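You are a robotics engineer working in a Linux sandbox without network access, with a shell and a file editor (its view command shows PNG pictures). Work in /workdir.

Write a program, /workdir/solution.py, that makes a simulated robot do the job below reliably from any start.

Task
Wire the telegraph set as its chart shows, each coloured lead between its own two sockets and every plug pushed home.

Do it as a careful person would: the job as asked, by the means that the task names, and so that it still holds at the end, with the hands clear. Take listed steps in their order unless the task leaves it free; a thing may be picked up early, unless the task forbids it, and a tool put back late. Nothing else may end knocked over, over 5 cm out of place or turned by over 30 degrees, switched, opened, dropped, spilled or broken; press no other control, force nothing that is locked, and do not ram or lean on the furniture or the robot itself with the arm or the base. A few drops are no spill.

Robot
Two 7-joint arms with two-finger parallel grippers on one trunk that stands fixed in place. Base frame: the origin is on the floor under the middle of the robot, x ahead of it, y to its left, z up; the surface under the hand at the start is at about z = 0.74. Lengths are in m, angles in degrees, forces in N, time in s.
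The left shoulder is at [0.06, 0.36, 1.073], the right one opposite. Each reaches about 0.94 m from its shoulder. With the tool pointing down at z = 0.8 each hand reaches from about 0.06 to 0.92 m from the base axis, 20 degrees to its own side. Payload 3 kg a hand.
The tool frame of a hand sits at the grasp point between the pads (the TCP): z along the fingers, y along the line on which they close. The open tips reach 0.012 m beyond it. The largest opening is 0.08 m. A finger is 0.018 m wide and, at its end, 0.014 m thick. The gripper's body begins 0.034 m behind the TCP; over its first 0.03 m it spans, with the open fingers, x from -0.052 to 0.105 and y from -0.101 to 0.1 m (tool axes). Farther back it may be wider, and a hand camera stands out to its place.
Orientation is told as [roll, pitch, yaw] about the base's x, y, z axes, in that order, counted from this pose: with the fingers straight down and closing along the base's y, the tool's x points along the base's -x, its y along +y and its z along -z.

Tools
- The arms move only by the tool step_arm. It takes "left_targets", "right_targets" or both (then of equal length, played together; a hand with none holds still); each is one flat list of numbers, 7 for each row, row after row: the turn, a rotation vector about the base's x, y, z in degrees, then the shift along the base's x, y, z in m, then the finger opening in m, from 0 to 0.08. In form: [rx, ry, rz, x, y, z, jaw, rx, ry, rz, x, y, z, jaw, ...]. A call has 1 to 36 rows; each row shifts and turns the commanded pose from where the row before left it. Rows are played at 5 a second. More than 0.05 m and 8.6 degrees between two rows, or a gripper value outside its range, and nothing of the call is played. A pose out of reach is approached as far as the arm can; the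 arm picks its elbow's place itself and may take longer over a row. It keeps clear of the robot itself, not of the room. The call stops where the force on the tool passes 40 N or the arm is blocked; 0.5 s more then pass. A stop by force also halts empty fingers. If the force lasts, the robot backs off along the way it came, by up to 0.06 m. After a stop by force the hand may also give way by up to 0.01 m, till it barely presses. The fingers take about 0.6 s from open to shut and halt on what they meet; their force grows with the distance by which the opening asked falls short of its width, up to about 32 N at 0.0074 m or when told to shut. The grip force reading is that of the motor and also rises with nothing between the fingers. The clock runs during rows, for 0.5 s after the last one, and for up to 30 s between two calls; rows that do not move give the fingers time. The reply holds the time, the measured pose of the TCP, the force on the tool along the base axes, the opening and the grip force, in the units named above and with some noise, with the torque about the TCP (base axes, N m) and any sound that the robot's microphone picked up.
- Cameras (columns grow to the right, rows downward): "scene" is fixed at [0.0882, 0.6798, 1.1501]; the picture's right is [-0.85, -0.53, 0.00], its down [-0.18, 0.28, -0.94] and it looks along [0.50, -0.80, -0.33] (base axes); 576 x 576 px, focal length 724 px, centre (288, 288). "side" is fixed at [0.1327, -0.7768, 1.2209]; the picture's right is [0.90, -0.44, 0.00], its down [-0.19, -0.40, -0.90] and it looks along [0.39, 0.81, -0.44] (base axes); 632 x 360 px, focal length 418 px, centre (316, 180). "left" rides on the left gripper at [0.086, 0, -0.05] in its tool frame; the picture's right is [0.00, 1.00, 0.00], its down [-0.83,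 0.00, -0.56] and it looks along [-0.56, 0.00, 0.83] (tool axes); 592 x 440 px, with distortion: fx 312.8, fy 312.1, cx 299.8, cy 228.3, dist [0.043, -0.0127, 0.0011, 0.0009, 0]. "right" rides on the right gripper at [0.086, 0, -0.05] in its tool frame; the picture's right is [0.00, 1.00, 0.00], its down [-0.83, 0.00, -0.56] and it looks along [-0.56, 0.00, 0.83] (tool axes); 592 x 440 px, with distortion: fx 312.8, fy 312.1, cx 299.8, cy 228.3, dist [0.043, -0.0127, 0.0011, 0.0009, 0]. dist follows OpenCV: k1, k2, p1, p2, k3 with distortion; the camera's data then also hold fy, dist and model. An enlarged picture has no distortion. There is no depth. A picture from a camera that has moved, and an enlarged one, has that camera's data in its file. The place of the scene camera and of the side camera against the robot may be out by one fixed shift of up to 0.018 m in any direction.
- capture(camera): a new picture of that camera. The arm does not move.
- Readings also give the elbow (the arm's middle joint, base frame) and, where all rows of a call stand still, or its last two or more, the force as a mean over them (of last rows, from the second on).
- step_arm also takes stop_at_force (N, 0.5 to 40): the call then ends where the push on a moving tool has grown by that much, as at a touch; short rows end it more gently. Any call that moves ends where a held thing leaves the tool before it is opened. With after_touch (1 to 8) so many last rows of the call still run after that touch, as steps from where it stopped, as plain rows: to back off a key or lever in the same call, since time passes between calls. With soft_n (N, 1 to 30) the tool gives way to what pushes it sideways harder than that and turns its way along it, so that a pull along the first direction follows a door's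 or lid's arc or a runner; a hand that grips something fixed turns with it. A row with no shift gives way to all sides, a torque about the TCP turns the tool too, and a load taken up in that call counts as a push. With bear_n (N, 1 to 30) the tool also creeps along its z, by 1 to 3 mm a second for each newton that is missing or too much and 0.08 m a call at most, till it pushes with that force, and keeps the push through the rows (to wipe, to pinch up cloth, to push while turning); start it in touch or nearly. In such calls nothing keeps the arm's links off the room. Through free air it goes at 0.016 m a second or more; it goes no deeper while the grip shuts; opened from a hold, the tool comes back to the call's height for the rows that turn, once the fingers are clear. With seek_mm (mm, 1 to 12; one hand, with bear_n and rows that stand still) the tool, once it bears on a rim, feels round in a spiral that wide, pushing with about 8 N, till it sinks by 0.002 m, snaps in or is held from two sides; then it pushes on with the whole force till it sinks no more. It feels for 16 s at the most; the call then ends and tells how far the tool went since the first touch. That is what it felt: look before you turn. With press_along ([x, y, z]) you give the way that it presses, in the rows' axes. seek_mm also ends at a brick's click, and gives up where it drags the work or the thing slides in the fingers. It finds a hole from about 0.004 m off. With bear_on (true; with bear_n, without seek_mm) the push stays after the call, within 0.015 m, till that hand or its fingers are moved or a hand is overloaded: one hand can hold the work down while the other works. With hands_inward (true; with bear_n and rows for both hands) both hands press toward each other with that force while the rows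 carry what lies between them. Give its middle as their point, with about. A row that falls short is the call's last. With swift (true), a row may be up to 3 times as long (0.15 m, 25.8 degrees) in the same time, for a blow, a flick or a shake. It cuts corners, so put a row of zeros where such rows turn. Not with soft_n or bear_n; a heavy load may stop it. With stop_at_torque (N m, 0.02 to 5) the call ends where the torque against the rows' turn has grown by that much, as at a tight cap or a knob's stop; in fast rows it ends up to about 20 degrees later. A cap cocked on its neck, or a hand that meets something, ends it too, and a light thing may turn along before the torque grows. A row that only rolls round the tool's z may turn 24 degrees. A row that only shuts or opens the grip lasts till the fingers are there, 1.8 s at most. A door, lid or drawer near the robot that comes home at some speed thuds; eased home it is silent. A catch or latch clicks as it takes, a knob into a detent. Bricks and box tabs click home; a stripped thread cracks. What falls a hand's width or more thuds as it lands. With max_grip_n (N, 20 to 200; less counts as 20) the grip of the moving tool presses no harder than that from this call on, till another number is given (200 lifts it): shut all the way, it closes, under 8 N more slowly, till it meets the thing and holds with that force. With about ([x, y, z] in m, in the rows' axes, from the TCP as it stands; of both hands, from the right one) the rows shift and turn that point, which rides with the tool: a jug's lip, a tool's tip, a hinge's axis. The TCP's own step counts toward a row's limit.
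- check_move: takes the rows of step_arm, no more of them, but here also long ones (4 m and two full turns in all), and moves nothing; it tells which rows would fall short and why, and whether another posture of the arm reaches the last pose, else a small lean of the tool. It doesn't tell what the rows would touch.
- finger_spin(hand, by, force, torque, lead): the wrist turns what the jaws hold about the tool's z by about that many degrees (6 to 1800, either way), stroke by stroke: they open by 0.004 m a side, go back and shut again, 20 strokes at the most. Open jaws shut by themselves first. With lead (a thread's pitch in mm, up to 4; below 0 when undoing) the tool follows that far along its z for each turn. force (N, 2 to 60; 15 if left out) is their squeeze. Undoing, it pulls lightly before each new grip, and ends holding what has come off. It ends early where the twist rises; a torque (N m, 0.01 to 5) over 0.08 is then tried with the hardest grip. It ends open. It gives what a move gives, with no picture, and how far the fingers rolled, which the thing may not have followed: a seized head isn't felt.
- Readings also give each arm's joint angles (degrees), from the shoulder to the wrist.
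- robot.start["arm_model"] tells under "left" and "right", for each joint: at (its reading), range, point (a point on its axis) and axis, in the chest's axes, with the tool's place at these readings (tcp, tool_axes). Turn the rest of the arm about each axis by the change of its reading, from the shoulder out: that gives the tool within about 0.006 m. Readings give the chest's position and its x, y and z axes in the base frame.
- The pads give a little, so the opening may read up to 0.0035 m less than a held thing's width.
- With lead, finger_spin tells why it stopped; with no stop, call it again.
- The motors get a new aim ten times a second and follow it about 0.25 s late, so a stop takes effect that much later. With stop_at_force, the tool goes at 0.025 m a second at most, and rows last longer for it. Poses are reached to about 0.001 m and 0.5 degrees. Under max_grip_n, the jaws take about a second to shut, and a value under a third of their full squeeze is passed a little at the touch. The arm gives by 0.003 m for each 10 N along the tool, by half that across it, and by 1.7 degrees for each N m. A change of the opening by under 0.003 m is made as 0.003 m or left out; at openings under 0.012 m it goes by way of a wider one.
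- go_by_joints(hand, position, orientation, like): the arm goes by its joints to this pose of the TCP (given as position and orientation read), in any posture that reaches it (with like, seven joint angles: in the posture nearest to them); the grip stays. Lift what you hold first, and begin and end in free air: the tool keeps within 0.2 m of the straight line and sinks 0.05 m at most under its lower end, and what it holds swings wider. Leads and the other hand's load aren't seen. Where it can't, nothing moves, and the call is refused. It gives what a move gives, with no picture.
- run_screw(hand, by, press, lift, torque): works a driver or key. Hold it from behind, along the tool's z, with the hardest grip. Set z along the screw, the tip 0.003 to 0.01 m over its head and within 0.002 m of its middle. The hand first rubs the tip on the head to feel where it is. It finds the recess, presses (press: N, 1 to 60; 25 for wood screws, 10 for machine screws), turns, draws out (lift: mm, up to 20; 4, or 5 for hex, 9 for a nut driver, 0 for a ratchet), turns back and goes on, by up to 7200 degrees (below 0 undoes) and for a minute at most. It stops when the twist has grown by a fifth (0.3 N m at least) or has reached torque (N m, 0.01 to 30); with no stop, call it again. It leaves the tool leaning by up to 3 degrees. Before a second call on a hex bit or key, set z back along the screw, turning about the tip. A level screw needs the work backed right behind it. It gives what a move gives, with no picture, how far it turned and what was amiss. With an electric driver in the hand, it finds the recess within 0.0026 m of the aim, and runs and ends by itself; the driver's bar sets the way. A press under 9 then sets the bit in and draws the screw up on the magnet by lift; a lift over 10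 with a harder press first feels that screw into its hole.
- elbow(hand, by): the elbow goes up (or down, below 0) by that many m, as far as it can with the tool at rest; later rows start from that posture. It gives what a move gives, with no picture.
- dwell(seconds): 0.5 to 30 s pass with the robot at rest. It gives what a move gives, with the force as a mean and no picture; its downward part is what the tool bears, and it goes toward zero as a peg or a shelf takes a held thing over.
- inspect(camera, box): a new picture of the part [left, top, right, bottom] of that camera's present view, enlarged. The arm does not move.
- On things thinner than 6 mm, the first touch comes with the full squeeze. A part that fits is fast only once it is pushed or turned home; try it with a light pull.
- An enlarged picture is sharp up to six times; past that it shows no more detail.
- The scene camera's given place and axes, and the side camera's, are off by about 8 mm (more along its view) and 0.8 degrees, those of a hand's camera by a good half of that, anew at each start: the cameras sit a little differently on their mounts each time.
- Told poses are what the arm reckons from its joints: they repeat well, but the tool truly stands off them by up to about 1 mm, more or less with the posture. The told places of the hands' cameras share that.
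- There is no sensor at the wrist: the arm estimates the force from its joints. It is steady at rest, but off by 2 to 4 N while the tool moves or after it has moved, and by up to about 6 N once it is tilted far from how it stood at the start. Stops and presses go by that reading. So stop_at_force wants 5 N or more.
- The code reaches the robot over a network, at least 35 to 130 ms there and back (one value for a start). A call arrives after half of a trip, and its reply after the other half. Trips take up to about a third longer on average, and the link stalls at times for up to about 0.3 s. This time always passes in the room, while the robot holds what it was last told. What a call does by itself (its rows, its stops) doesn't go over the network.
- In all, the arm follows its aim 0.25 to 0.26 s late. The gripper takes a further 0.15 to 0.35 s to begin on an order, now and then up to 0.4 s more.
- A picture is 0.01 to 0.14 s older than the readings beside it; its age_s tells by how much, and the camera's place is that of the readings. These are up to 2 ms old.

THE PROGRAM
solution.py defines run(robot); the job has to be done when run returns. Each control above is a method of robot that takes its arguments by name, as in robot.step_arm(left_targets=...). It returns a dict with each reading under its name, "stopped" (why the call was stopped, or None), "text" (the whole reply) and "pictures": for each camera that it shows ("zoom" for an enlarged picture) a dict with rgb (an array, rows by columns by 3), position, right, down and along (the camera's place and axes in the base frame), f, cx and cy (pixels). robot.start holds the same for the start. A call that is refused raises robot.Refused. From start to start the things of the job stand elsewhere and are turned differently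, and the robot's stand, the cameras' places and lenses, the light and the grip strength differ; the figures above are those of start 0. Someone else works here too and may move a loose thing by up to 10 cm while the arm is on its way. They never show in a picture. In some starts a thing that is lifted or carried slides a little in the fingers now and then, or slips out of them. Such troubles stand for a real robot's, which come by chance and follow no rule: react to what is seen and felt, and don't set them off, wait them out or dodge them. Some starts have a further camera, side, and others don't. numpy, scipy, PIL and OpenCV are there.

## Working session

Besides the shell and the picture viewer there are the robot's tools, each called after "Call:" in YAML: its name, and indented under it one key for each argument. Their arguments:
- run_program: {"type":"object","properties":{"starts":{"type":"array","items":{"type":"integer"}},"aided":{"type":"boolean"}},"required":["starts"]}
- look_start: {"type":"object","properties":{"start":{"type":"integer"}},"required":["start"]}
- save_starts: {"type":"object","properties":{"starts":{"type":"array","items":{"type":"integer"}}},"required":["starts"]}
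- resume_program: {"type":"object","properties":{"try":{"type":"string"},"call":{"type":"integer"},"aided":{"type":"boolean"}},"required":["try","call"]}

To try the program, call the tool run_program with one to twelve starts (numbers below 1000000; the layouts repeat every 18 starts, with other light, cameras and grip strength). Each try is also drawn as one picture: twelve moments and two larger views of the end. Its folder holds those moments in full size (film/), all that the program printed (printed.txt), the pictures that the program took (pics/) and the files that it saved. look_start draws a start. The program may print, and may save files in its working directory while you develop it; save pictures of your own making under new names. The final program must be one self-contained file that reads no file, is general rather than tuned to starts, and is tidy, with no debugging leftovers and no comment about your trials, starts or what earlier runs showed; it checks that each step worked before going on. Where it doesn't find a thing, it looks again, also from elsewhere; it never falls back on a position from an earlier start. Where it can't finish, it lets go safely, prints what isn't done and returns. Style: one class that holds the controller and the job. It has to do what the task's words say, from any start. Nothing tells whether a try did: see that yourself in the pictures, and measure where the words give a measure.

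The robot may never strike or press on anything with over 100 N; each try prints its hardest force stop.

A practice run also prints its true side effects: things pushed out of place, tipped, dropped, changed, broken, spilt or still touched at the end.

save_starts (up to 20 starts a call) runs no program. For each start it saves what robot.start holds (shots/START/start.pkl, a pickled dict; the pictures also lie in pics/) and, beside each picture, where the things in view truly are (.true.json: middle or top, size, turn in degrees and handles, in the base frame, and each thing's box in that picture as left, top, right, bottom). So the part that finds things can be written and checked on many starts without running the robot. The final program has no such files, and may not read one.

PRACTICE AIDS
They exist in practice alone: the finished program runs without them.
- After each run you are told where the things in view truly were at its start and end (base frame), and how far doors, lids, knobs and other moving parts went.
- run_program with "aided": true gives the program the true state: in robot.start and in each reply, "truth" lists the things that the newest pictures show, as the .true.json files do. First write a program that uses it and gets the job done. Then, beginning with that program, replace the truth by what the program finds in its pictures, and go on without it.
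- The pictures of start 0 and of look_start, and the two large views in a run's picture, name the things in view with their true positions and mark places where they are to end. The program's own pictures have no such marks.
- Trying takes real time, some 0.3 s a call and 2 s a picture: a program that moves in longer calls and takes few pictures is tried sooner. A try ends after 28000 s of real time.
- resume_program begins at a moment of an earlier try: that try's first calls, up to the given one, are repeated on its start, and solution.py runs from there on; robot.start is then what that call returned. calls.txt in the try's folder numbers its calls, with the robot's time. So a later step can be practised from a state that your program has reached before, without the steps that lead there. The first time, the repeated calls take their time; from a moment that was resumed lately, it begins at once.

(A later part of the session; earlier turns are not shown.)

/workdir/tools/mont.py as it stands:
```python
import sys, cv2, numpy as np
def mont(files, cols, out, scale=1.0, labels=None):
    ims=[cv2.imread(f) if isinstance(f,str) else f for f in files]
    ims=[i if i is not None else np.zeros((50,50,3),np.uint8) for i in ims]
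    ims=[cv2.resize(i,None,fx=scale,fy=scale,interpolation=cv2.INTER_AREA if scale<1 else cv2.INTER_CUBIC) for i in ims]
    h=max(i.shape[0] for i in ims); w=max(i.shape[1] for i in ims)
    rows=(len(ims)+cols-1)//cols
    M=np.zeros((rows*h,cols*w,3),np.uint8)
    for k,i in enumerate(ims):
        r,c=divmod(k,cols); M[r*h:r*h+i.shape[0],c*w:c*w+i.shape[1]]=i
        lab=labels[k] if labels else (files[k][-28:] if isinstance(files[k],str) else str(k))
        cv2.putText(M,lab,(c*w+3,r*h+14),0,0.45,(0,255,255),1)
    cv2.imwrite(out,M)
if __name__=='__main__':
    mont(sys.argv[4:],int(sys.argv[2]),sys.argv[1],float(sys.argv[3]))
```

Call:
run_program:
  starts: [1,2,3,4,5,6,7,8,9,10,11,12]
  aided: true

```text
start 1: the program ran to its end; ended at 7 s after 8 calls; force stops 0; side effects: none; picture: runs/007_start1/film.png
truly, at the start (base frame, m): red lead middle [0.509, 0.091, 0.743]; red plug middle [0.515, 0.329, 0.747], turned 0.0 degrees; red plug middle [0.499, -0.147, 0.747], turned 178.0 degrees; yellow lead middle [0.556, 0.099, 0.743]; yellow plug middle [0.565, 0.337, 0.747], turned -2.0 degrees; yellow plug middle [0.55, -0.139, 0.747], turned 178.0 degrees; blue lead middle [0.451, -0.082, 0.744]; blue plug middle [0.43, 0.152, 0.75], turned 13.0 degrees; blue plug middle [0.428, -0.318, 0.747], turned 168.0 degrees; green lead middle [0.409, 0.017, 0.743]; green plug middle [0.456, 0.25, 0.747], turned -12.0 degrees; green plug middle [0.359, -0.216, 0.747], turned 168.0 degrees; lens tube middle [0.605, 0.465, 0.8], turned -90.0 degrees; new wheel middle [0.53, -0.485, 0.772], turned -90.0 degrees; black eyepiece middle [0.55, 0.465, 0.77], turned -90.0 degrees; swivel mirror middle [0.494, 0.465, 0.784], turned -75.0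 degrees
truly, at the end (base frame, m): red lead middle [0.509, 0.091, 0.743]; red plug middle [0.515, 0.329, 0.747], turned 0.0 degrees; red plug middle [0.499, -0.147, 0.747], turned 178.0 degrees; yellow lead middle [0.556, 0.099, 0.743]; yellow plug middle [0.565, 0.337, 0.747], turned -2.0 degrees; yellow plug middle [0.55, -0.139, 0.747], turned 178.0 degrees; blue lead middle [0.451, -0.082, 0.744]; blue plug middle [0.43, 0.152, 0.75], turned 13.0 degrees; blue plug middle [0.428, -0.318, 0.747], turned 168.0 degrees; green lead middle [0.409, 0.017, 0.743]; green plug middle [0.456, 0.25, 0.747], turned -12.0 degrees; green plug middle [0.359, -0.216, 0.747], turned 168.0 degrees; new wheel middle [0.53, -0.485, 0.772], turned -90.0 degrees; wheel stand middle [0.57, -0.485, 0.756], turned -90.0 degrees; thumb nut middle [0.555, -0.614, 0.82], turned -90.0 degrees; telegraph set middle [0.695, -0.035, 0.813], turned -93.0 degrees
 t 2.2 left [0.4295, 0.1702, 0.9798] [0.0, -10.0, 0.0] F [0.5, -0.4, -0.1] T [0.01, 0.08, 0.06] jaw 0.08 0.0 q [14.7, -19.2, 14.3, 156.3, -0.2, 33.5, 28.8] stop None pics []
 t 2.2 right [0.4301, -0.1697, 0.9801] [0.1, -9.9, -0.1] F [0.9, -0.9, -0.1] T [-0.02, 0.0, 0.01] jaw 0.08 0.1 q [11.6, -19.4, 17.6, 156.1, 1.9, 33.7, 27.3] stop None pics []
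 t 4.1 left [0.5294, 0.2002, 1.0203] [-0.2, 20.0, -0.3] F [1.3, -0.5, -0.8] T [0.02, 0.17, 0.01] jaw 0.08 0.1 q [10.9, 5.5, 5.9, 116.9, 5.3, 76.9, 14.5] stop None pics []
 t 4.1 right [0.5298, -0.2005, 1.0209] [-0.2, 19.9, 0.2] F [0.9, 0.5, -0.6] T [-0.17, 0.14, 0.04] jaw 0.08 0.0 q [7.4, 5.6, 9.5, 116.8, 4.7, 76.9, 15.0] stop None pics []
 t 7.2 left [0.5512, 0.0503, 1.0999] [0.0, -27.9, 0.3] F [0.8, -0.8, -1.0] T [-0.01, 0.09, 0.05] jaw 0.08 0.1 q [17.1, -5.4, 17.2, 127.8, -24.0, 36.4, 51.6] stop None pics []
 t 7.2 right [0.4507, -0.3503, 1.0191] [0.2, 0.1, -0.1] F [-0.5, 0.4, -0.1] T [-0.16, 0.02, 0.04] jaw 0.08 0.1 q [0.3, -23.7, 1.0, 151.3, 0.7, 52.5, 0.9] stop None pics []

start 2: the program ran to its end; ended at 6 s after 8 calls; force stops 0; side effects: none; picture: runs/007_start2/film.png
truly, at the start (base frame, m): red lead middle [0.6, 0.045, 0.743]; red plug middle [0.612, 0.282, 0.747], turned -3.0 degrees; red plug middle [0.588, -0.193, 0.747], turned 177.0 degrees; yellow lead middle [0.575, -0.167, 0.743]; yellow plug middle [0.66, 0.052, 0.747], turned -32.0 degrees; yellow plug middle [0.536, -0.401, 0.747], turned 173.0 degrees; blue lead middle [0.521, -0.095, 0.743]; blue plug middle [0.514, 0.143, 0.747], turned 1.0 degrees; blue plug middle [0.526, -0.333, 0.747], turned -179.0 degrees; green lead middle [0.469, 0.02, 0.743]; green plug middle [0.495, 0.256, 0.747], turned -7.0 degrees; green plug middle [0.441, -0.217, 0.747], turned 173.0 degrees; new wheel middle [0.58, -0.535, 0.772], turned -90.0 degrees; wheel stand middle [0.62, -0.535, 0.756], turned -90.0 degrees; thumb nut middle [0.605, -0.664, 0.82], turned -90.0 degrees; swivel mirror middle [0.544, 0.415, 0.784], turned -75.0 degrees
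truly, at the end (base frame, m): red lead middle [0.6, 0.045, 0.743]; red plug middle [0.612, 0.282, 0.747], turned -3.0 degrees; red plug middle [0.588, -0.193, 0.747], turned 177.0 degrees; yellow lead middle [0.575, -0.167, 0.743]; yellow plug middle [0.66, 0.052, 0.747], turned -32.0 degrees; yellow plug middle [0.536, -0.401, 0.747], turned 173.0 degrees; blue lead middle [0.521, -0.095, 0.743]; blue plug middle [0.514, 0.143, 0.747], turned 1.0 degrees; blue plug middle [0.526, -0.333, 0.747], turned -179.0 degrees; green lead middle [0.469, 0.02, 0.743]; green plug middle [0.495, 0.256, 0.747], turned -7.0 degrees; green plug middle [0.441, -0.217, 0.747], turned 173.0 degrees; new wheel middle [0.58, -0.535, 0.772], turned -90.0 degrees; wheel stand middle [0.62, -0.535, 0.756], turned -90.0 degrees; telegraph set middle [0.735, -0.022, 0.813], turned -97.0 degrees; thumb nut middle [0.605, -0.664, 0.82], turned -90.0 degrees
 t 2.1 left [0.4295, 0.1708, 0.9795] [-0.1, -10.1, 0.2] F [-1.9, -1.5, 1.0] T [0.27, -0.13, 0.01] jaw 0.08 0.2 q [17.1, -19.1, 11.7, 156.4, -1.7, 33.4, 29.9] stop None pics []
 t 2.1 right [0.4298, -0.1692, 0.9799] [-0.3, -10.0, 0.2] F [-0.4, 2.1, -0.2] T [-0.16, 0.05, -0.1] jaw 0.08 0.1 q [9.5, -19.6, 20.1, 156.1, 2.9, 33.7, 26.6] stop None pics []
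 t 3.8 left [0.5296, 0.1995, 1.0203] [-0.1, 20.2, -0.3] F [-0.1, -1.3, 1.0] T [0.18, -0.1, -0.13] jaw 0.08 0.1 q [13.7, 5.7, 3.1, 116.6, 5.6, 77.2, 14.3] stop None pics []
 t 3.8 right [0.5301, -0.2017, 1.0207] [0.4, 20.0, -0.3] F [1.1, 3.1, -0.2] T [-0.48, -0.06, -0.01] jaw 0.08 0.1 q [4.8, 5.5, 11.8, 117.0, 5.2, 76.7, 15.1] stop None pics []
 t 5.8 left [0.5511, 0.0489, 1.1005] [0.2, -28.4, 0.3] F [-0.2, 0.4, 0.0] T [0.08, 0.21, -0.14] jaw 0.08 0.1 q [19.9, -5.3, 14.7, 127.7, -25.2, 36.4, 52.8] stop None pics []
 t 5.8 right [0.4504, -0.3489, 1.0194] [-0.1, 0.0, 0.2] F [1.1, 2.3, 1.1] T [-0.13, 0.0, -0.26] jaw 0.08 0.1 q [-1.5, -23.8, 3.1, 151.4, 1.4, 52.4, 0.3] stop None pics []

start 3: the program ran to its end; ended at 6 s after 8 calls; force stops 0; side effects: none; picture: runs/007_start3/film.png
truly, at the start (base frame, m): red lead middle [0.503, 0.03, 0.743]; red plug middle [0.504, 0.268, 0.747], turned 0.0 degrees; red plug middle [0.502, -0.208, 0.747], turned 180.0 degrees; yellow lead middle [0.392, -0.12, 0.743]; yellow plug middle [0.409, 0.117, 0.747], turned -4.0 degrees; yellow plug middle [0.382, -0.358, 0.747], turned 177.0 degrees; blue lead middle [0.443, -0.024, 0.743]; blue plug middle [0.425, 0.213, 0.747], turned 2.0 degrees; blue plug middle [0.459, -0.262, 0.747], turned -175.0 degrees; green lead middle [0.423, 0.066, 0.744]; green plug middle [0.462, 0.3, 0.747], turned -8.0 degrees; green plug middle [0.351, -0.156, 0.747], turned 147.0 degrees; telegraph set middle [0.639, 0.004, 0.813], turned -96.0 degrees; new wheel middle [0.53, -0.485, 0.772], turned -90.0 degrees; wiring chart middle [0.843, -0.028, 0.873], turned -89.0 degrees; lens tube middle [0.605, 0.465, 0.8], turned -90.0 degrees
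truly, at the end (base frame, m): red lead middle [0.503, 0.03, 0.743]; red plug middle [0.504, 0.268, 0.747], turned 0.0 degrees; red plug middle [0.502, -0.208, 0.747], turned 180.0 degrees; yellow lead middle [0.392, -0.12, 0.743]; yellow plug middle [0.409, 0.117, 0.747], turned -4.0 degrees; yellow plug middle [0.382, -0.358, 0.747], turned 177.0 degrees; blue lead middle [0.443, -0.024, 0.743]; blue plug middle [0.425, 0.213, 0.747], turned 2.0 degrees; blue plug middle [0.459, -0.262, 0.747], turned -175.0 degrees; green lead middle [0.423, 0.066, 0.744]; green plug middle [0.462, 0.3, 0.747], turned -8.0 degrees; green plug middle [0.351, -0.156, 0.747], turned 147.0 degrees; new wheel middle [0.53, -0.485, 0.772], turned -90.0 degrees; wheel stand middle [0.57, -0.485, 0.756], turned -90.0 degrees; telegraph set middle [0.639, 0.004, 0.813], turned -96.0 degrees; thumb nut middle [0.555, -0.614, 0.82], turned -90.0 degrees
 t 2.0 left [0.43, 0.1697, 0.9801] [-0.1, -10.0, 0.3] F [2.9, -0.5, 1.5] T [-0.13, 0.13, 0.11] jaw 0.08 0.2 q [17.1, -18.9, 11.7, 156.2, -1.6, 33.6, 30.0] stop None pics []
 t 2.0 right [0.4299, -0.1704, 0.98] [0.1, -10.2, -0.2] F [0.2, 0.6, -0.5] T [-0.03, 0.02, -0.03] jaw 0.08 0.1 q [14.4, -19.3, 14.6, 156.4, -0.1, 33.3, 28.8] stop None pics []
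 t 3.9 left [0.5297, 0.201, 1.0197] [-0.2, 20.1, -0.6] F [1.2, -1.3, 0.0] T [0.0, 0.08, 0.19] jaw 0.08 0.1 q [13.7, 5.4, 2.9, 117.0, 5.6, 76.9, 14.0] stop None pics []
 t 3.9 right [0.5302, -0.1998, 1.02] [-0.1, 20.0, 0.1] F [1.1, 1.6, 0.0] T [-0.13, 0.1, 0.05] jaw 0.08 0.0 q [10.6, 5.6, 6.3, 116.8, 5.1, 76.9, 14.9] stop None pics []
 t 6.0 left [0.55, 0.0489, 1.1008] [-0.2, -28.2, 0.5] F [1.5, -1.1, -0.9] T [0.08, -0.12, 0.03] jaw 0.08 0.0 q [20.0, -5.5, 14.5, 127.9, -24.7, 36.2, 52.5] stop None pics []
 t 6.0 right [0.4491, -0.3494, 1.0204] [0.2, 0.0, 0.2] F [-0.7, 1.7, 0.7] T [-0.1, 0.02, 0.09] jaw 0.08 0.1 q [3.3, -24.1, -1.8, 151.5, -0.7, 52.6, 1.9] stop None pics []

start 4: the program ran to its end; ended at 7 s after 8 calls; force stops 0; side effects: none; picture: runs/007_start4/film.png
truly, at the start (base frame, m): red lead middle [0.585, 0.032, 0.743]; red plug middle [0.571, 0.269, 0.747], turned 5.0 degrees; red plug middle [0.625, -0.202, 0.747], turned -162.0 degrees; yellow lead middle [0.597, -0.209, 0.743]; yellow plug middle [0.636, 0.025, 0.747], turned -11.0 degrees; yellow plug middle [0.569, -0.446, 0.747], turned 174.0 degrees; blue lead middle [0.548, -0.119, 0.744]; blue plug middle [0.505, 0.114, 0.747], turned 8.0 degrees; blue plug middle [0.631, -0.337, 0.747], turned -140.0 degrees; green lead middle [0.422, -0.042, 0.743]; green plug middle [0.424, 0.196, 0.747], turned -1.0 degrees; green plug middle [0.417, -0.28, 0.747], turned 179.0 degrees; swivel mirror middle [0.544, 0.415, 0.784], turned -75.0 degrees; lens tube middle [0.655, 0.415, 0.8], turned -90.0 degrees; knurled nut middle [0.455, 0.37, 0.747], turned -90.0 degrees; black eyepiece middle [0.6, 0.415, 0.77], turned -90.0 degrees
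truly, at the end (base frame, m): red lead middle [0.585, 0.032, 0.743]; red plug middle [0.571, 0.269, 0.747], turned 5.0 degrees; red plug middle [0.625, -0.202, 0.747], turned -162.0 degrees; yellow lead middle [0.597, -0.209, 0.743]; yellow plug middle [0.636, 0.025, 0.747], turned -11.0 degrees; yellow plug middle [0.569, -0.446, 0.747], turned 174.0 degrees; blue lead middle [0.548, -0.119, 0.744]; blue plug middle [0.505, 0.114, 0.747], turned 8.0 degrees; blue plug middle [0.631, -0.337, 0.747], turned -140.0 degrees; green lead middle [0.422, -0.042, 0.743]; green plug middle [0.424, 0.196, 0.747], turned -1.0 degrees; green plug middle [0.417, -0.28, 0.747], turned 179.0 degrees; new wheel middle [0.58, -0.535, 0.772], turned -90.0 degrees; wheel stand middle [0.62, -0.535, 0.756], turned -90.0 degrees; telegraph set middle [0.764, -0.074, 0.813], turned -89.0 degrees; thumb nut middle [0.605, -0.664, 0.82], turned -90.0 degrees
 t 1.6 left [0.4299, 0.1701, 0.9801] [-0.1, -9.8, 0.2] F [0.9, -1.5, 2.4] T [0.13, 0.18, -0.01] jaw 0.08 0.1 q [18.5, -18.9, 10.2, 156.1, -2.4, 33.8, 30.5] stop None pics []
 t 1.6 right [0.4301, -0.1704, 0.9797] [0.0, -9.8, 0.1] F [0.4, 1.2, 0.9] T [-0.09, -0.04, 0.11] jaw 0.08 0.1 q [10.9, -19.5, 18.3, 156.2, 2.4, 33.7, 26.7] stop None pics []
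 t 4.1 left [0.5296, 0.2007, 1.0195] [-0.1, 19.9, -0.2] F [0.3, -1.2, 1.1] T [0.23, -0.07, -0.17] jaw 0.08 0.1 q [15.1, 5.4, 1.6, 117.1, 5.6, 76.6, 14.3] stop None pics []
 t 4.1 right [0.5292, -0.1993, 1.0202] [-0.2, 19.9, 0.0] F [1.8, 1.2, 0.2] T [-0.2, 0.04, 0.22] jaw 0.08 0.0 q [6.6, 5.5, 10.5, 117.0, 4.7, 76.8, 15.4] stop None pics []
 t 7.2 left [0.5503, 0.0499, 1.1003] [0.0, -28.3, 0.0] F [0.3, -1.1, 0.6] T [0.13, 0.28, 0.2] jaw 0.08 0.0 q [21.3, -5.5, 13.2, 128.0, -25.0, 36.1, 52.3] stop None pics []
 t 7.2 right [0.4508, -0.3501, 1.0201] [0.3, 0.1, 0.2] F [0.4, 0.7, 0.7] T [-0.25, -0.05, 0.31] jaw 0.08 0.0 q [-0.2, -23.7, 1.6, 151.2, 1.1, 52.5, 0.3] stop None pics []

start 5: the program ran to its end; ended at 7 s after 8 calls; force stops 0; side effects: none; picture: runs/007_start5/film.png
truly, at the start (base frame, m): red lead middle [0.569, -0.012, 0.743]; red plug middle [0.568, 0.226, 0.747], turned 0.0 degrees; red plug middle [0.569, -0.25, 0.747], turned -180.0 degrees; yellow lead middle [0.475, -0.094, 0.743]; yellow plug middle [0.483, 0.141, 0.747], turned -8.0 degrees; yellow plug middle [0.469, -0.331, 0.747], turned 178.0 degrees; blue lead middle [0.469, -0.016, 0.744]; blue plug middle [0.515, 0.217, 0.747], turned -10.0 degrees; blue plug middle [0.441, -0.25, 0.747], turned 175.0 degrees; green lead middle [0.527, 0.128, 0.743]; green plug middle [0.552, 0.365, 0.747], turned -6.0 degrees; green plug middle [0.5, -0.108, 0.747], turned 174.0 degrees; new wheel middle [0.58, -0.435, 0.772], turned -90.0 degrees; knurled nut middle [0.455, 0.47, 0.747], turned -90.0 degrees; wheel stand middle [0.62, -0.435, 0.756], turned -90.0 degrees; swivel mirror middle [0.544, 0.515, 0.784], turned -75.0 degrees
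truly, at the end (base frame, m): red lead middle [0.569, -0.012, 0.743]; red plug middle [0.568, 0.226, 0.747], turned 0.0 degrees; red plug middle [0.569, -0.25, 0.747], turned -180.0 degrees; yellow lead middle [0.475, -0.094, 0.743]; yellow plug middle [0.483, 0.141, 0.747], turned -8.0 degrees; yellow plug middle [0.469, -0.331, 0.747], turned 178.0 degrees; blue lead middle [0.469, -0.016, 0.744]; blue plug middle [0.515, 0.217, 0.747], turned -10.0 degrees; blue plug middle [0.441, -0.25, 0.747], turned 175.0 degrees; green lead middle [0.527, 0.128, 0.743]; green plug middle [0.552, 0.365, 0.747], turned -6.0 degrees; green plug middle [0.5, -0.108, 0.747], turned 174.0 degrees; new wheel middle [0.58, -0.435, 0.772], turned -90.0 degrees; thumb nut middle [0.605, -0.564, 0.82], turned -90.0 degrees; wheel stand middle [0.62, -0.435, 0.756], turned -90.0 degrees; telegraph set middle [0.729, 0.02, 0.813], turned -94.0 degrees
 t 1.7 left [0.4294, 0.1704, 0.9799] [0.1, -10.1, -0.1] F [0.5, 1.6, 0.5] T [-0.04, -0.02, 0.03] jaw 0.08 0.0 q [12.2, -19.5, 17.0, 156.3, 1.4, 33.6, 27.6] stop None pics []
 t 1.7 right [0.4301, -0.1703, 0.9803] [0.0, -10.0, 0.0] F [1.1, 1.6, -0.3] T [-0.23, 0.11, -0.18] jaw 0.08 0.0 q [14.8, -19.2, 14.1, 156.2, -0.2, 33.6, 28.7] stop None pics []
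 t 4.1 left [0.5303, 0.1995, 1.0199] [0.1, 20.0, 0.0] F [0.0, 2.8, -0.7] T [-0.2, -0.01, 0.01] jaw 0.08 0.2 q [8.1, 5.7, 8.8, 116.8, 4.9, 76.8, 15.1] stop None pics []
 t 4.1 right [0.5292, -0.1984, 1.0199] [-0.1, 19.8, -0.2] F [0.2, -2.1, -2.0] T [0.29, 0.0, -0.09] jaw 0.08 0.1 q [11.2, 5.4, 5.9, 117.1, 5.2, 76.6, 15.2] stop None pics []
 t 6.9 left [0.5503, 0.0512, 1.0999] [-0.3, -28.1, 0.2] F [-0.3, -0.3, 0.7] T [0.06, -0.06, -0.05] jaw 0.08 0.0 q [14.1, -5.8, 20.0, 128.3, -23.2, 35.6, 51.0] stop None pics []
 t 6.9 right [0.4515, -0.3512, 1.0196] [-0.1, 0.2, 0.3] F [1.4, 1.0, -1.1] T [-0.09, 0.28, -0.24] jaw 0.08 0.1 q [3.5, -23.5, -2.2, 151.1, -1.2, 52.6, 1.9] stop None pics []

start 6: the program ran to its end; ended at 6 s after 8 calls; force stops 0; side effects: none; picture: runs/007_start6/film.png
truly, at the start (base frame, m): red lead middle [0.531, 0.044, 0.743]; red plug middle [0.53, 0.282, 0.747], turned 0.0 degrees; red plug middle [0.532, -0.194, 0.747], turned -180.0 degrees; yellow lead middle [0.378, 0.036, 0.743]; yellow plug middle [0.406, 0.263, 0.747], turned -26.0 degrees; yellow plug middle [0.369, -0.2, 0.747], turned 166.0 degrees; blue lead middle [0.462, 0.058, 0.743]; blue plug middle [0.45, 0.295, 0.747], turned 3.0 degrees; blue plug middle [0.471, -0.18, 0.747], turned -177.0 degrees; green lead middle [0.416, 0.13, 0.744]; green plug middle [0.448, 0.365, 0.747], turned -10.0 degrees; green plug middle [0.351, -0.095, 0.747], turned 156.0 degrees; lens tube middle [0.605, 0.565, 0.8], turned -90.0 degrees; swivel mirror middle [0.494, 0.565, 0.784], turned -75.0 degrees; black eyepiece middle [0.55, 0.565, 0.77], turned -90.0 degrees; new wheel middle [0.53, -0.385, 0.772], turned -90.0 degrees
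truly, at the end (base frame, m): red lead middle [0.531, 0.044, 0.743]; red plug middle [0.53, 0.282, 0.747], turned 0.0 degrees; red plug middle [0.532, -0.194, 0.747], turned -180.0 degrees; yellow lead middle [0.378, 0.036, 0.743]; yellow plug middle [0.406, 0.263, 0.747], turned -26.0 degrees; yellow plug middle [0.369, -0.2, 0.747], turned 166.0 degrees; blue lead middle [0.462, 0.058, 0.743]; blue plug middle [0.45, 0.295, 0.747], turned 3.0 degrees; blue plug middle [0.471, -0.18, 0.747], turned -177.0 degrees; green lead middle [0.416, 0.13, 0.744]; green plug middle [0.448, 0.365, 0.747], turned -10.0 degrees; green plug middle [0.351, -0.095, 0.747], turned 156.0 degrees; new wheel middle [0.53, -0.385, 0.772], turned -90.0 degrees; thumb nut middle [0.555, -0.514, 0.82], turned -90.0 degrees; wheel stand middle [0.57, -0.385, 0.756], turned -90.0 degrees; clock bridge middle [0.555, -0.595, 0.817], turned -90.0 degrees
 t 1.8 left [0.4303, 0.1702, 0.9796] [0.3, -9.9, 0.3] F [-0.2, 1.4, -0.1] T [-0.13, 0.09, 0.03] jaw 0.08 0.1 q [10.4, -19.4, 18.9, 156.1, 2.0, 33.8, 27.6] stop None pics []
 t 1.8 right [0.4306, -0.1698, 0.9799] [-0.1, -10.0, 0.1] F [-1.4, -1.5, -0.4] T [0.17, -0.14, 0.15] jaw 0.08 0.2 q [16.8, -18.9, 12.1, 156.1, -1.8, 33.6, 29.9] stop None pics []
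 t 3.8 left [0.5299, 0.2004, 1.0205] [-0.5, 19.8, -0.3] F [-0.4, 1.5, 0.8] T [-0.14, -0.01, 0.07] jaw 0.08 0.1 q [6.3, 5.4, 10.5, 117.1, 5.2, 76.5, 14.6] stop None pics []
 t 3.8 right [0.5296, -0.2003, 1.0201] [0.2, 20.0, 0.1] F [0.8, 1.2, -1.4] T [-0.16, 0.12, 0.16] jaw 0.08 0.1 q [13.3, 5.4, 3.4, 117.0, 5.6, 76.8, 14.4] stop None pics []
 t 6.1 left [0.5499, 0.0487, 1.1005] [0.1, -27.9, 0.0] F [0.1, 2.0, 0.6] T [-0.21, 0.21, -0.03] jaw 0.08 0.0 q [12.6, -5.6, 21.8, 127.8, -23.1, 36.3, 51.0] stop None pics []
 t 6.1 right [0.4502, -0.349, 1.0196] [-0.2, 0.0, -0.2] F [0.3, -0.5, 0.2] T [0.05, -0.01, 0.01] jaw 0.08 0.0 q [5.6, -23.9, -3.9, 151.5, -2.3, 52.5, 3.7] stop None pics []

start 7: the program ran to its end; ended at 8 s after 8 calls; force stops 0; side effects: none; picture: runs/007_start7/film.png
truly, at the start (base frame, m): red lead middle [0.593, -0.013, 0.743]; red plug middle [0.62, 0.223, 0.748], turned -6.0 degrees; red plug middle [0.565, -0.249, 0.747], turned 173.0 degrees; yellow lead middle [0.462, -0.055, 0.743]; yellow plug middle [0.455, 0.183, 0.747], turned 2.0 degrees; yellow plug middle [0.473, -0.292, 0.747], turned -178.0 degrees; blue lead middle [0.501, -0.17, 0.743]; blue plug middle [0.54, 0.065, 0.747], turned -10.0 degrees; blue plug middle [0.46, -0.404, 0.747], turned 170.0 degrees; green lead middle [0.402, -0.025, 0.743]; green plug middle [0.396, 0.213, 0.747], turned 1.0 degrees; green plug middle [0.406, -0.263, 0.747], turned -179.0 degrees; new wheel middle [0.58, -0.535, 0.772], turned -90.0 degrees; telegraph set middle [0.693, -0.089, 0.814], turned -85.0 degrees; wheel stand middle [0.62, -0.535, 0.756], turned -90.0 degrees; thumb nut middle [0.605, -0.664, 0.82], turned -90.0 degrees
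truly, at the end (base frame, m): red lead middle [0.593, -0.013, 0.743]; red plug middle [0.62, 0.223, 0.748], turned -6.0 degrees; red plug middle [0.565, -0.249, 0.747], turned 173.0 degrees; yellow lead middle [0.462, -0.055, 0.743]; yellow plug middle [0.455, 0.183, 0.747], turned 2.0 degrees; yellow plug middle [0.473, -0.292, 0.747], turned -178.0 degrees; blue lead middle [0.501, -0.17, 0.743]; blue plug middle [0.54, 0.065, 0.747], turned -10.0 degrees; blue plug middle [0.46, -0.404, 0.747], turned 170.0 degrees; green lead middle [0.402, -0.025, 0.743]; green plug middle [0.396, 0.213, 0.747], turned 1.0 degrees; green plug middle [0.406, -0.263, 0.747], turned -179.0 degrees; new wheel middle [0.58, -0.535, 0.772], turned -90.0 degrees; wheel stand middle [0.62, -0.535, 0.756], turned -90.0 degrees; telegraph set middle [0.693, -0.089, 0.814], turned -85.0 degrees; thumb nut middle [0.605, -0.664, 0.82], turned -90.0 degrees
 t 2.5 left [0.4302, 0.1693, 0.9804] [0.1, -10.1, 0.1] F [0.7, -1.1, 0.2] T [-0.16, 0.29, -0.26] jaw 0.0799 0.1 q [20.9, -18.7, 7.8, 156.1, -4.3, 33.7, 31.9] stop None pics []
 t 2.5 right [0.4304, -0.1711, 0.9799] [0.0, -10.0, 0.2] F [1.1, 1.5, 0.2] T [-0.06, 0.03, -0.09] jaw 0.0799 0.1 q [11.4, -19.5, 17.7, 156.2, 2.0, 33.5, 26.8] stop None pics []
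 t 5.1 left [0.5301, 0.2001, 1.0201] [-0.3, 20.0, -0.2] F [-0.6, -0.6, -0.2] T [-0.07, 0.19, -0.12] jaw 0.0799 0.1 q [18.0, 5.5, -1.4, 116.9, 6.1, 76.9, 13.9] stop None pics []
 t 5.1 right [0.5288, -0.1986, 1.0198] [-0.1, 19.9, 0.0] F [1.3, -0.6, 0.6] T [0.11, 0.02, -0.19] jaw 0.0799 0.1 q [7.2, 5.4, 10.0, 117.2, 4.9, 76.6, 15.3] stop None pics []
 t 8.0 left [0.5493, 0.0515, 1.0989] [0.0, -28.0, 0.1] F [-0.4, -1.2, 0.9] T [0.09, 0.02, 0.03] jaw 0.0799 0.0 q [23.9, -5.6, 10.4, 128.3, -25.0, 36.2, 52.2] stop None pics []
 t 8.0 right [0.4504, -0.3501, 1.0201] [0.0, 0.3, 0.0] F [-0.6, 0.1, -0.1] T [-0.13, -0.28, 0.03] jaw 0.0799 0.0 q [0.1, -23.6, 1.3, 151.1, 0.7, 52.9, 1.0] stop None pics []

start 8: the program ran to its end; ended at 6 s after 8 calls; force stops 0; side effects: none; picture: runs/007_start8/film.png
truly, at the start (base frame, m): red lead middle [0.607, -0.154, 0.743]; red plug middle [0.606, 0.083, 0.747], turned 0.0 degrees; red plug middle [0.608, -0.392, 0.747], turned -179.0 degrees; yellow lead middle [0.607, -0.018, 0.743]; yellow plug middle [0.569, 0.216, 0.747], turned 9.0 degrees; yellow plug middle [0.642, -0.253, 0.747], turned -174.0 degrees; blue lead middle [0.649, -0.122, 0.743]; blue plug middle [0.652, 0.116, 0.747], turned -1.0 degrees; blue plug middle [0.644, -0.36, 0.747], turned 178.0 degrees; green lead middle [0.512, -0.057, 0.743]; green plug middle [0.479, 0.179, 0.747], turned 8.0 degrees; green plug middle [0.542, -0.293, 0.747], turned -172.0 degrees; knurled nut middle [0.505, 0.37, 0.747], turned -90.0 degrees; swivel mirror middle [0.594, 0.415, 0.784], turned -75.0 degrees; telegraph set middle [0.777, -0.099, 0.813], turned -98.0 degrees; lens tube middle [0.705, 0.415, 0.8], turned -90.0 degrees
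truly, at the end (base frame, m): red lead middle [0.607, -0.154, 0.743]; red plug middle [0.606, 0.083, 0.747], turned 0.0 degrees; red plug middle [0.608, -0.392, 0.747], turned -179.0 degrees; yellow lead middle [0.607, -0.018, 0.743]; yellow plug middle [0.569, 0.216, 0.747], turned 9.0 degrees; yellow plug middle [0.642, -0.253, 0.747], turned -174.0 degrees; blue lead middle [0.649, -0.122, 0.743]; blue plug middle [0.652, 0.116, 0.747], turned -1.0 degrees; blue plug middle [0.644, -0.36, 0.747], turned 178.0 degrees; green lead middle [0.512, -0.057, 0.743]; green plug middle [0.479, 0.179, 0.747], turned 8.0 degrees; green plug middle [0.542, -0.293, 0.747], turned -172.0 degrees; new wheel middle [0.63, -0.535, 0.772], turned -90.0 degrees; wheel stand middle [0.67, -0.535, 0.756], turned -90.0 degrees; telegraph set middle [0.777, -0.099, 0.813], turned -98.0 degrees; thumb nut middle [0.655, -0.664, 0.82], turned -90.0 degrees
 t 1.6 left [0.4297, 0.17, 0.9795] [-0.1, -10.3, 0.1] F [0.7, 1.0, -1.9] T [-0.07, -0.01, 0.08] jaw 0.08 0.1 q [20.7, -18.9, 7.9, 156.5, -4.2, 33.1, 31.7] stop None pics []
 t 1.6 right [0.43, -0.1705, 0.9794] [-0.1, -10.1, 0.0] F [-0.4, -0.5, 0.1] T [0.3, -0.03, 0.31] jaw 0.08 0.1 q [12.3, -19.4, 16.9, 156.3, 1.0, 33.5, 28.0] stop None pics []
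 t 3.6 left [0.5304, 0.2002, 1.0198] [0.0, 20.4, -0.3] F [-1.0, 0.4, -2.8] T [-0.19, -0.02, -0.03] jaw 0.08 0.1 q [17.7, 5.7, -1.1, 116.6, 5.9, 77.3, 14.0] stop None pics []
 t 3.6 right [0.5303, -0.1993, 1.0202] [0.2, 20.1, 0.1] F [-0.2, -0.6, -1.1] T [0.24, -0.01, 0.24] jaw 0.08 0.0 q [8.4, 5.6, 8.5, 116.9, 5.2, 76.9, 14.9] stop None pics []
 t 6.3 left [0.5502, 0.0494, 1.1014] [-0.3, -28.1, 0.1] F [1.8, 0.0, -1.6] T [0.15, 0.09, 0.11] jaw 0.08 0.1 q [23.9, -5.5, 10.6, 128.0, -24.7, 36.3, 52.0] stop None pics []
 t 6.3 right [0.4497, -0.3496, 1.0204] [-0.1, 0.2, -0.1] F [-0.9, 0.0, -0.2] T [0.31, -0.11, 0.35] jaw 0.08 0.0 q [1.3, -24.0, 0.2, 151.4, 0.0, 52.8, 1.6] stop None pics []

start 9: the program ran to its end; ended at 6 s after 8 calls; force stops 0; side effects: none; picture: runs/007_start9/film.png
truly, at the start (base frame, m): red lead middle [0.527, 0.023, 0.743]; red plug middle [0.549, 0.26, 0.747], turned -5.0 degrees; red plug middle [0.504, -0.214, 0.747], turned 175.0 degrees; yellow lead middle [0.433, -0.085, 0.744]; yellow plug middle [0.499, 0.139, 0.747], turned -28.0 degrees; yellow plug middle [0.407, -0.322, 0.747], turned 171.0 degrees; blue lead middle [0.586, -0.027, 0.743]; blue plug middle [0.589, 0.212, 0.747], turned -1.0 degrees; blue plug middle [0.581, -0.264, 0.747], turned 179.0 degrees; green lead middle [0.462, 0.052, 0.743]; green plug middle [0.471, 0.288, 0.747], turned -8.0 degrees; green plug middle [0.443, -0.183, 0.747], turned 169.0 degrees; lens tube middle [0.655, 0.465, 0.8], turned -90.0 degrees; swivel mirror middle [0.544, 0.465, 0.784], turned -75.0 degrees; black eyepiece middle [0.6, 0.465, 0.77], turned -90.0 degrees; optics block middle [0.6, 0.465, 0.757], turned -90.0 degrees
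truly, at the end (base frame, m): red lead middle [0.527, 0.023, 0.743]; red plug middle [0.549, 0.26, 0.747], turned -5.0 degrees; red plug middle [0.504, -0.214, 0.747], turned 175.0 degrees; yellow lead middle [0.433, -0.085, 0.744]; yellow plug middle [0.499, 0.139, 0.747], turned -28.0 degrees; yellow plug middle [0.407, -0.322, 0.747], turned 171.0 degrees; blue lead middle [0.586, -0.027, 0.743]; blue plug middle [0.589, 0.212, 0.747], turned -1.0 degrees; blue plug middle [0.581, -0.264, 0.747], turned 179.0 degrees; green lead middle [0.462, 0.052, 0.743]; green plug middle [0.471, 0.288, 0.747], turned -8.0 degrees; green plug middle [0.443, -0.183, 0.747], turned 169.0 degrees; new wheel middle [0.58, -0.485, 0.772], turned -90.0 degrees; wheel stand middle [0.62, -0.485, 0.756], turned -90.0 degrees; thumb nut middle [0.605, -0.614, 0.82], turned -90.0 degrees; telegraph set middle [0.727, -0.065, 0.813], turned -80.0 degrees
 t 1.8 left [0.4299, 0.1705, 0.9791] [0.0, -10.0, 0.0] F [-0.6, -0.7, 0.1] T [0.13, -0.14, -0.06] jaw 0.0799 0.0 q [15.3, -19.1, 13.6, 156.3, -0.6, 33.5, 29.0] stop None pics []
 t 1.8 right [0.4299, -0.1701, 0.9806] [-0.1, -10.0, 0.0] F [1.0, -0.1, -0.4] T [0.05, 0.09, -0.13] jaw 0.0799 0.0 q [14.3, -19.3, 14.8, 156.2, 0.0, 33.7, 28.7] stop None pics []
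 t 4.2 left [0.5296, 0.199, 1.0207] [-0.1, 20.0, 0.0] F [-0.4, 0.5, -0.8] T [0.18, -0.21, 0.08] jaw 0.0799 0.2 q [11.6, 5.5, 5.3, 116.9, 5.5, 76.9, 14.8] stop None pics []
 t 4.2 right [0.5294, -0.1997, 1.0196] [0.1, 20.0, -0.2] F [1.1, -2.7, 1.7] T [0.36, -0.11, -0.04] jaw 0.0799 0.1 q [10.5, 5.5, 6.4, 117.0, 5.4, 76.8, 15.0] stop None pics []
 t 6.3 left [0.5506, 0.0502, 1.0996] [0.2, -27.9, 0.2] F [0.1, 2.3, -1.6] T [-0.23, -0.08, -0.18] jaw 0.0799 0.1 q [17.7, -5.4, 16.7, 127.8, -24.2, 36.6, 51.9] stop None pics []
 t 6.3 right [0.4508, -0.3497, 1.0202] [-0.1, 0.1, 0.2] F [2.0, 0.1, 0.2] T [0.12, 0.19, -0.07] jaw 0.0799 0.0 q [3.1, -23.8, -1.6, 151.2, -0.9, 52.6, 2.0] stop None pics []

start 10: the program ran to its end; ended at 6 s after 8 calls; force stops 0; side effects: none; picture: runs/007_start10/film.png
truly, at the start (base frame, m): red lead middle [0.713, 0.076, 0.743]; red plug middle [0.759, 0.31, 0.747], turned -11.0 degrees; red plug middle [0.666, -0.157, 0.747], turned 170.0 degrees; yellow lead middle [0.515, -0.031, 0.743]; yellow plug middle [0.505, 0.207, 0.747], turned 3.0 degrees; yellow plug middle [0.527, -0.268, 0.747], turned -177.0 degrees; blue lead middle [0.586, -0.123, 0.743]; blue plug middle [0.582, 0.115, 0.747], turned 0.0 degrees; blue plug middle [0.586, -0.361, 0.747], turned -180.0 degrees; green lead middle [0.491, -0.123, 0.743]; green plug middle [0.474, 0.115, 0.747], turned 4.0 degrees; green plug middle [0.506, -0.36, 0.747], turned -176.0 degrees; knurled nut middle [0.505, 0.37, 0.747], turned -90.0 degrees; telegraph set middle [0.761, -0.076, 0.815], turned -90.0 degrees; swivel mirror middle [0.594, 0.415, 0.784], turned -75.0 degrees; new wheel middle [0.63, -0.535, 0.772], turned -90.0 degrees
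truly, at the end (base frame, m): red lead middle [0.713, 0.076, 0.743]; red plug middle [0.759, 0.31, 0.747], turned -11.0 degrees; red plug middle [0.666, -0.157, 0.747], turned 170.0 degrees; yellow lead middle [0.515, -0.031, 0.743]; yellow plug middle [0.505, 0.207, 0.747], turned 3.0 degrees; yellow plug middle [0.527, -0.268, 0.747], turned -177.0 degrees; blue lead middle [0.586, -0.123, 0.743]; blue plug middle [0.582, 0.115, 0.747], turned 0.0 degrees; blue plug middle [0.586, -0.361, 0.747], turned -180.0 degrees; green lead middle [0.491, -0.123, 0.743]; green plug middle [0.474, 0.115, 0.747], turned 4.0 degrees; green plug middle [0.506, -0.36, 0.747], turned -176.0 degrees; new wheel middle [0.63, -0.535, 0.772], turned -90.0 degrees; wheel stand middle [0.67, -0.535, 0.756], turned -90.0 degrees; telegraph set middle [0.761, -0.076, 0.815], turned -90.0 degrees; thumb nut middle [0.655, -0.664, 0.82], turned -90.0 degrees
 t 1.8 left [0.4294, 0.1706, 0.9798] [-0.3, -10.1, 0.2] F [-0.2, -0.7, -1.0] T [0.11, -0.03, 0.08] jaw 0.0799 0.1 q [22.7, -18.9, 5.6, 156.4, -4.9, 33.5, 32.2] stop None pics []
 t 1.8 right [0.4306, -0.1704, 0.9807] [-0.1, -10.3, -0.1] F [0.6, -0.5, 0.6] T [0.02, 0.03, 0.12] jaw 0.0799 0.0 q [11.9, -19.5, 17.3, 156.3, 1.2, 33.5, 27.8] stop None pics []
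 t 3.8 left [0.5309, 0.2004, 1.0193] [0.0, 20.0, -0.2] F [0.3, -0.5, -0.6] T [-0.05, 0.02, -0.02] jaw 0.0799 0.0 q [19.9, 5.6, -3.3, 116.8, 6.0, 76.9, 14.0] stop None pics []
 t 3.8 right [0.5297, -0.1997, 1.0194] [0.1, 20.5, 0.3] F [0.8, -0.1, -0.1] T [0.05, 0.11, 0.0] jaw 0.0799 0.0 q [7.9, 5.9, 9.0, 116.6, 5.1, 77.4, 14.8] stop None pics []
 t 6.1 left [0.5494, 0.0489, 1.1008] [0.4, -27.9, 0.3] F [0.4, -0.9, -0.1] T [0.26, 0.06, 0.1] jaw 0.0799 0.0 q [26.2, -5.3, 8.7, 127.5, -25.6, 37.4, 53.0] stop None pics []
 t 6.1 right [0.4494, -0.3498, 1.0208] [0.3, -0.5, -0.4] F [0.4, 1.0, -0.4] T [-0.17, 0.03, 0.02] jaw 0.0799 0.0 q [0.9, -24.4, 0.5, 151.8, 0.6, 52.1, 1.4] stop None pics []

start 11: the program ran to its end; ended at 7 s after 8 calls; force stops 0; side effects: none; picture: runs/007_start11/film.png
truly, at the start (base frame, m): red lead middle [0.49, 0.036, 0.743]; red plug middle [0.497, 0.274, 0.747], turned -2.0 degrees; red plug middle [0.482, -0.202, 0.747], turned 178.0 degrees; yellow lead middle [0.358, -0.138, 0.743]; yellow plug middle [0.349, 0.099, 0.747], turned 9.0 degrees; yellow plug middle [0.365, -0.376, 0.747], turned -177.0 degrees; blue lead middle [0.436, -0.089, 0.743]; blue plug middle [0.451, 0.149, 0.747], turned -4.0 degrees; blue plug middle [0.419, -0.326, 0.747], turned 176.0 degrees; green lead middle [0.337, 0.049, 0.743]; green plug middle [0.335, 0.287, 0.747], turned 0.0 degrees; green plug middle [0.336, -0.189, 0.747], turned 177.0 degrees; telegraph set middle [0.64, -0.033, 0.813], turned -93.0 degrees; new wheel middle [0.48, -0.485, 0.772], turned -90.0 degrees; wheel stand middle [0.52, -0.485, 0.756], turned -90.0 degrees; wiring chart middle [0.853, 0.043, 0.873], turned -89.0 degrees
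truly, at the end (base frame, m): red lead middle [0.49, 0.036, 0.743]; red plug middle [0.497, 0.274, 0.747], turned -2.0 degrees; red plug middle [0.482, -0.202, 0.747], turned 178.0 degrees; yellow lead middle [0.358, -0.138, 0.743]; yellow plug middle [0.349, 0.099, 0.747], turned 9.0 degrees; yellow plug middle [0.365, -0.376, 0.747], turned -177.0 degrees; blue lead middle [0.436, -0.089, 0.743]; blue plug middle [0.451, 0.149, 0.747], turned -4.0 degrees; blue plug middle [0.419, -0.326, 0.747], turned 176.0 degrees; green lead middle [0.337, 0.049, 0.743]; green plug middle [0.335, 0.287, 0.747], turned 0.0 degrees; green plug middle [0.336, -0.189, 0.747], turned 177.0 degrees; new wheel middle [0.48, -0.485, 0.772], turned -90.0 degrees; wheel stand middle [0.52, -0.485, 0.756], turned -90.0 degrees; thumb nut middle [0.505, -0.614, 0.82], turned -90.0 degrees; telegraph set middle [0.64, -0.033, 0.813], turned -93.0 degrees
 t 1.8 left [0.4298, 0.1702, 0.9799] [0.1, -10.1, 0.2] F [1.0, 1.6, -0.2] T [-0.12, 0.02, -0.05] jaw 0.0799 0.0 q [16.4, -19.1, 12.5, 156.3, -1.6, 33.6, 30.0] stop None pics []
 t 1.8 right [0.4289, -0.1704, 0.979] [0.0, -10.1, -0.2] F [2.7, -1.2, -1.1] T [0.07, 0.29, 0.24] jaw 0.0799 0.0 q [9.4, -19.9, 20.2, 156.5, 3.3, 33.4, 26.5] stop None pics []
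 t 4.1 left [0.5295, 0.2004, 1.0198] [-0.3, 20.0, -0.2] F [-0.3, -0.9, -1.6] T [0.11, -0.01, -0.21] jaw 0.0799 0.0 q [12.9, 5.4, 3.7, 117.1, 5.7, 76.7, 14.3] stop None pics []
 t 4.1 right [0.5302, -0.1995, 1.0211] [0.0, 20.0, 0.1] F [1.3, -0.4, -0.9] T [-0.12, -0.04, 0.03] jaw 0.0799 0.1 q [4.8, 5.6, 12.2, 116.7, 4.7, 77.0, 15.2] stop None pics []
 t 7.0 left [0.5501, 0.0497, 1.1006] [0.1, -28.2, 0.2] F [1.0, 2.7, -1.5] T [-0.27, -0.02, -0.17] jaw 0.0799 0.1 q [19.1, -5.5, 15.3, 127.9, -24.5, 36.3, 52.1] stop None pics []
 t 7.0 right [0.4509, -0.3502, 1.0191] [0.0, 0.2, 0.0] F [1.3, -0.5, -0.8] T [-0.11, 0.23, 0.15] jaw 0.0799 0.0 q [-1.9, -23.6, 3.4, 151.2, 1.7, 52.6, 0.1] stop None pics []

start 12: the program ran to its end; ended at 6 s after 8 calls; force stops 0; side effects: none; picture: runs/007_start12/film.png
truly, at the start (base frame, m): red lead middle [0.537, -0.038, 0.743]; red plug middle [0.555, 0.199, 0.747], turned -4.0 degrees; red plug middle [0.518, -0.275, 0.747], turned 176.0 degrees; yellow lead middle [0.464, -0.139, 0.743]; yellow plug middle [0.515, 0.09, 0.747], turned -23.0 degrees; yellow plug middle [0.457, -0.376, 0.747], turned -179.0 degrees; blue lead middle [0.446, -0.003, 0.743]; blue plug middle [0.454, 0.235, 0.747], turned -1.0 degrees; blue plug middle [0.437, -0.241, 0.747], turned 178.0 degrees; green lead middle [0.361, -0.072, 0.743]; green plug middle [0.368, 0.166, 0.747], turned -2.0 degrees; green plug middle [0.352, -0.31, 0.747], turned 178.0 degrees; lens tube middle [0.605, 0.465, 0.8], turned -90.0 degrees; black eyepiece middle [0.55, 0.465, 0.77], turned -90.0 degrees; swivel mirror middle [0.494, 0.465, 0.784], turned -75.0 degrees; new wheel middle [0.53, -0.485, 0.772], turned -90.0 degrees
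truly, at the end (base frame, m): red lead middle [0.537, -0.038, 0.743]; red plug middle [0.555, 0.199, 0.747], turned -4.0 degrees; red plug middle [0.518, -0.275, 0.747], turned 176.0 degrees; yellow lead middle [0.464, -0.139, 0.743]; yellow plug middle [0.515, 0.09, 0.747], turned -23.0 degrees; yellow plug middle [0.457, -0.376, 0.747], turned -179.0 degrees; blue lead middle [0.446, -0.003, 0.743]; blue plug middle [0.454, 0.235, 0.747], turned -1.0 degrees; blue plug middle [0.437, -0.241, 0.747], turned 178.0 degrees; green lead middle [0.361, -0.072, 0.743]; green plug middle [0.368, 0.166, 0.747], turned -2.0 degrees; green plug middle [0.352, -0.31, 0.747], turned 178.0 degrees; new wheel middle [0.53, -0.485, 0.772], turned -90.0 degrees; wheel stand middle [0.57, -0.485, 0.756], turned -90.0 degrees; telegraph set middle [0.651, -0.015, 0.813], turned -90.0 degrees; thumb nut middle [0.555, -0.614, 0.82], turned -90.0 degrees
 t 1.6 left [0.4292, 0.1704, 0.9794] [0.1, -10.2, 0.1] F [-0.9, 2.0, -0.7] T [-0.16, 0.05, -0.08] jaw 0.0799 0.1 q [14.5, -19.3, 14.6, 156.5, -0.3, 33.3, 29.1] stop None pics []
 t 1.6 right [0.4293, -0.1698, 0.9794] [-0.1, -10.0, -0.2] F [0.3, -0.7, -0.8] T [0.07, 0.06, 0.02] jaw 0.0799 0.0 q [10.1, -19.6, 19.3, 156.3, 2.6, 33.6, 27.1] stop None pics []
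 t 3.3 left [0.5305, 0.1998, 1.0213] [-0.4, 20.4, -0.4] F [-0.7, 0.6, -0.6] T [0.06, -0.1, 0.04] jaw 0.0799 0.1 q [10.8, 5.8, 5.9, 116.3, 5.6, 77.5, 14.3] stop None pics []
 t 3.3 right [0.5304, -0.1994, 1.0209] [0.1, 19.8, 0.3] F [-2.1, 1.6, -1.0] T [-0.23, -0.27, 0.01] jaw 0.0799 0.1 q [5.9, 5.6, 11.1, 116.7, 4.8, 76.8, 15.0] stop None pics []
 t 5.4 left [0.5513, 0.0498, 1.0991] [0.0, -28.1, 0.6] F [-0.2, 1.0, 0.0] T [-0.1, 0.26, -0.15] jaw 0.0799 0.1 q [17.1, -5.3, 17.3, 127.9, -24.5, 36.3, 52.4] stop None pics []
 t 5.4 right [0.4496, -0.3504, 1.0195] [0.3, 0.1, -0.1] F [-0.6, 0.6, -0.9] T [-0.05, 0.03, -0.03] jaw 0.0799 0.0 q [-0.9, -23.9, 2.2, 151.5, 1.5, 52.6, 0.2] stop None pics []
```

```bash
cd /workdir; ls -l --time-style=full-iso runs/007_*/printed.txt | awk '{print $7,$9}'; python3 - <<'E'
import sys,pickle; sys.path.insert(0,'/workdir/tools')
from mont import mont
import numpy as np
ims=[];lab=[]
for s in range(1,13):
    L=pickle.load(open(f'runs/007_start{s}/log.pkl','rb'))
    ims.append(np.hstack([L[i]['pic']['rgb'][::-1,::-1,::-1] for i in (2,3)])); lab.append(str(s))
mont(ims,2,'tmp/m1.png',0.72,lab)
E
```

```text
11:59:25.005120934 runs/007_start1/printed.txt
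11:59:22.894252289 runs/007_start10/printed.txt
11:59:39.172629085 runs/007_start11/printed.txt
11:59:52.121102440 runs/007_start12/printed.txt
11:59:39.999738488 runs/007_start2/printed.txt
11:59:24.861682010 runs/007_start3/printed.txt
11:59:25.071749353 runs/007_start4/printed.txt
11:59:40.835417403 runs/007_start5/printed.txt
11:59:54.943473866 runs/007_start6/printed.txt
11:59:56.321565169 runs/007_start7/printed.txt
11:59:40.314834937 runs/007_start8/printed.txt
11:59:55.505445083 runs/007_start9/printed.txt
```

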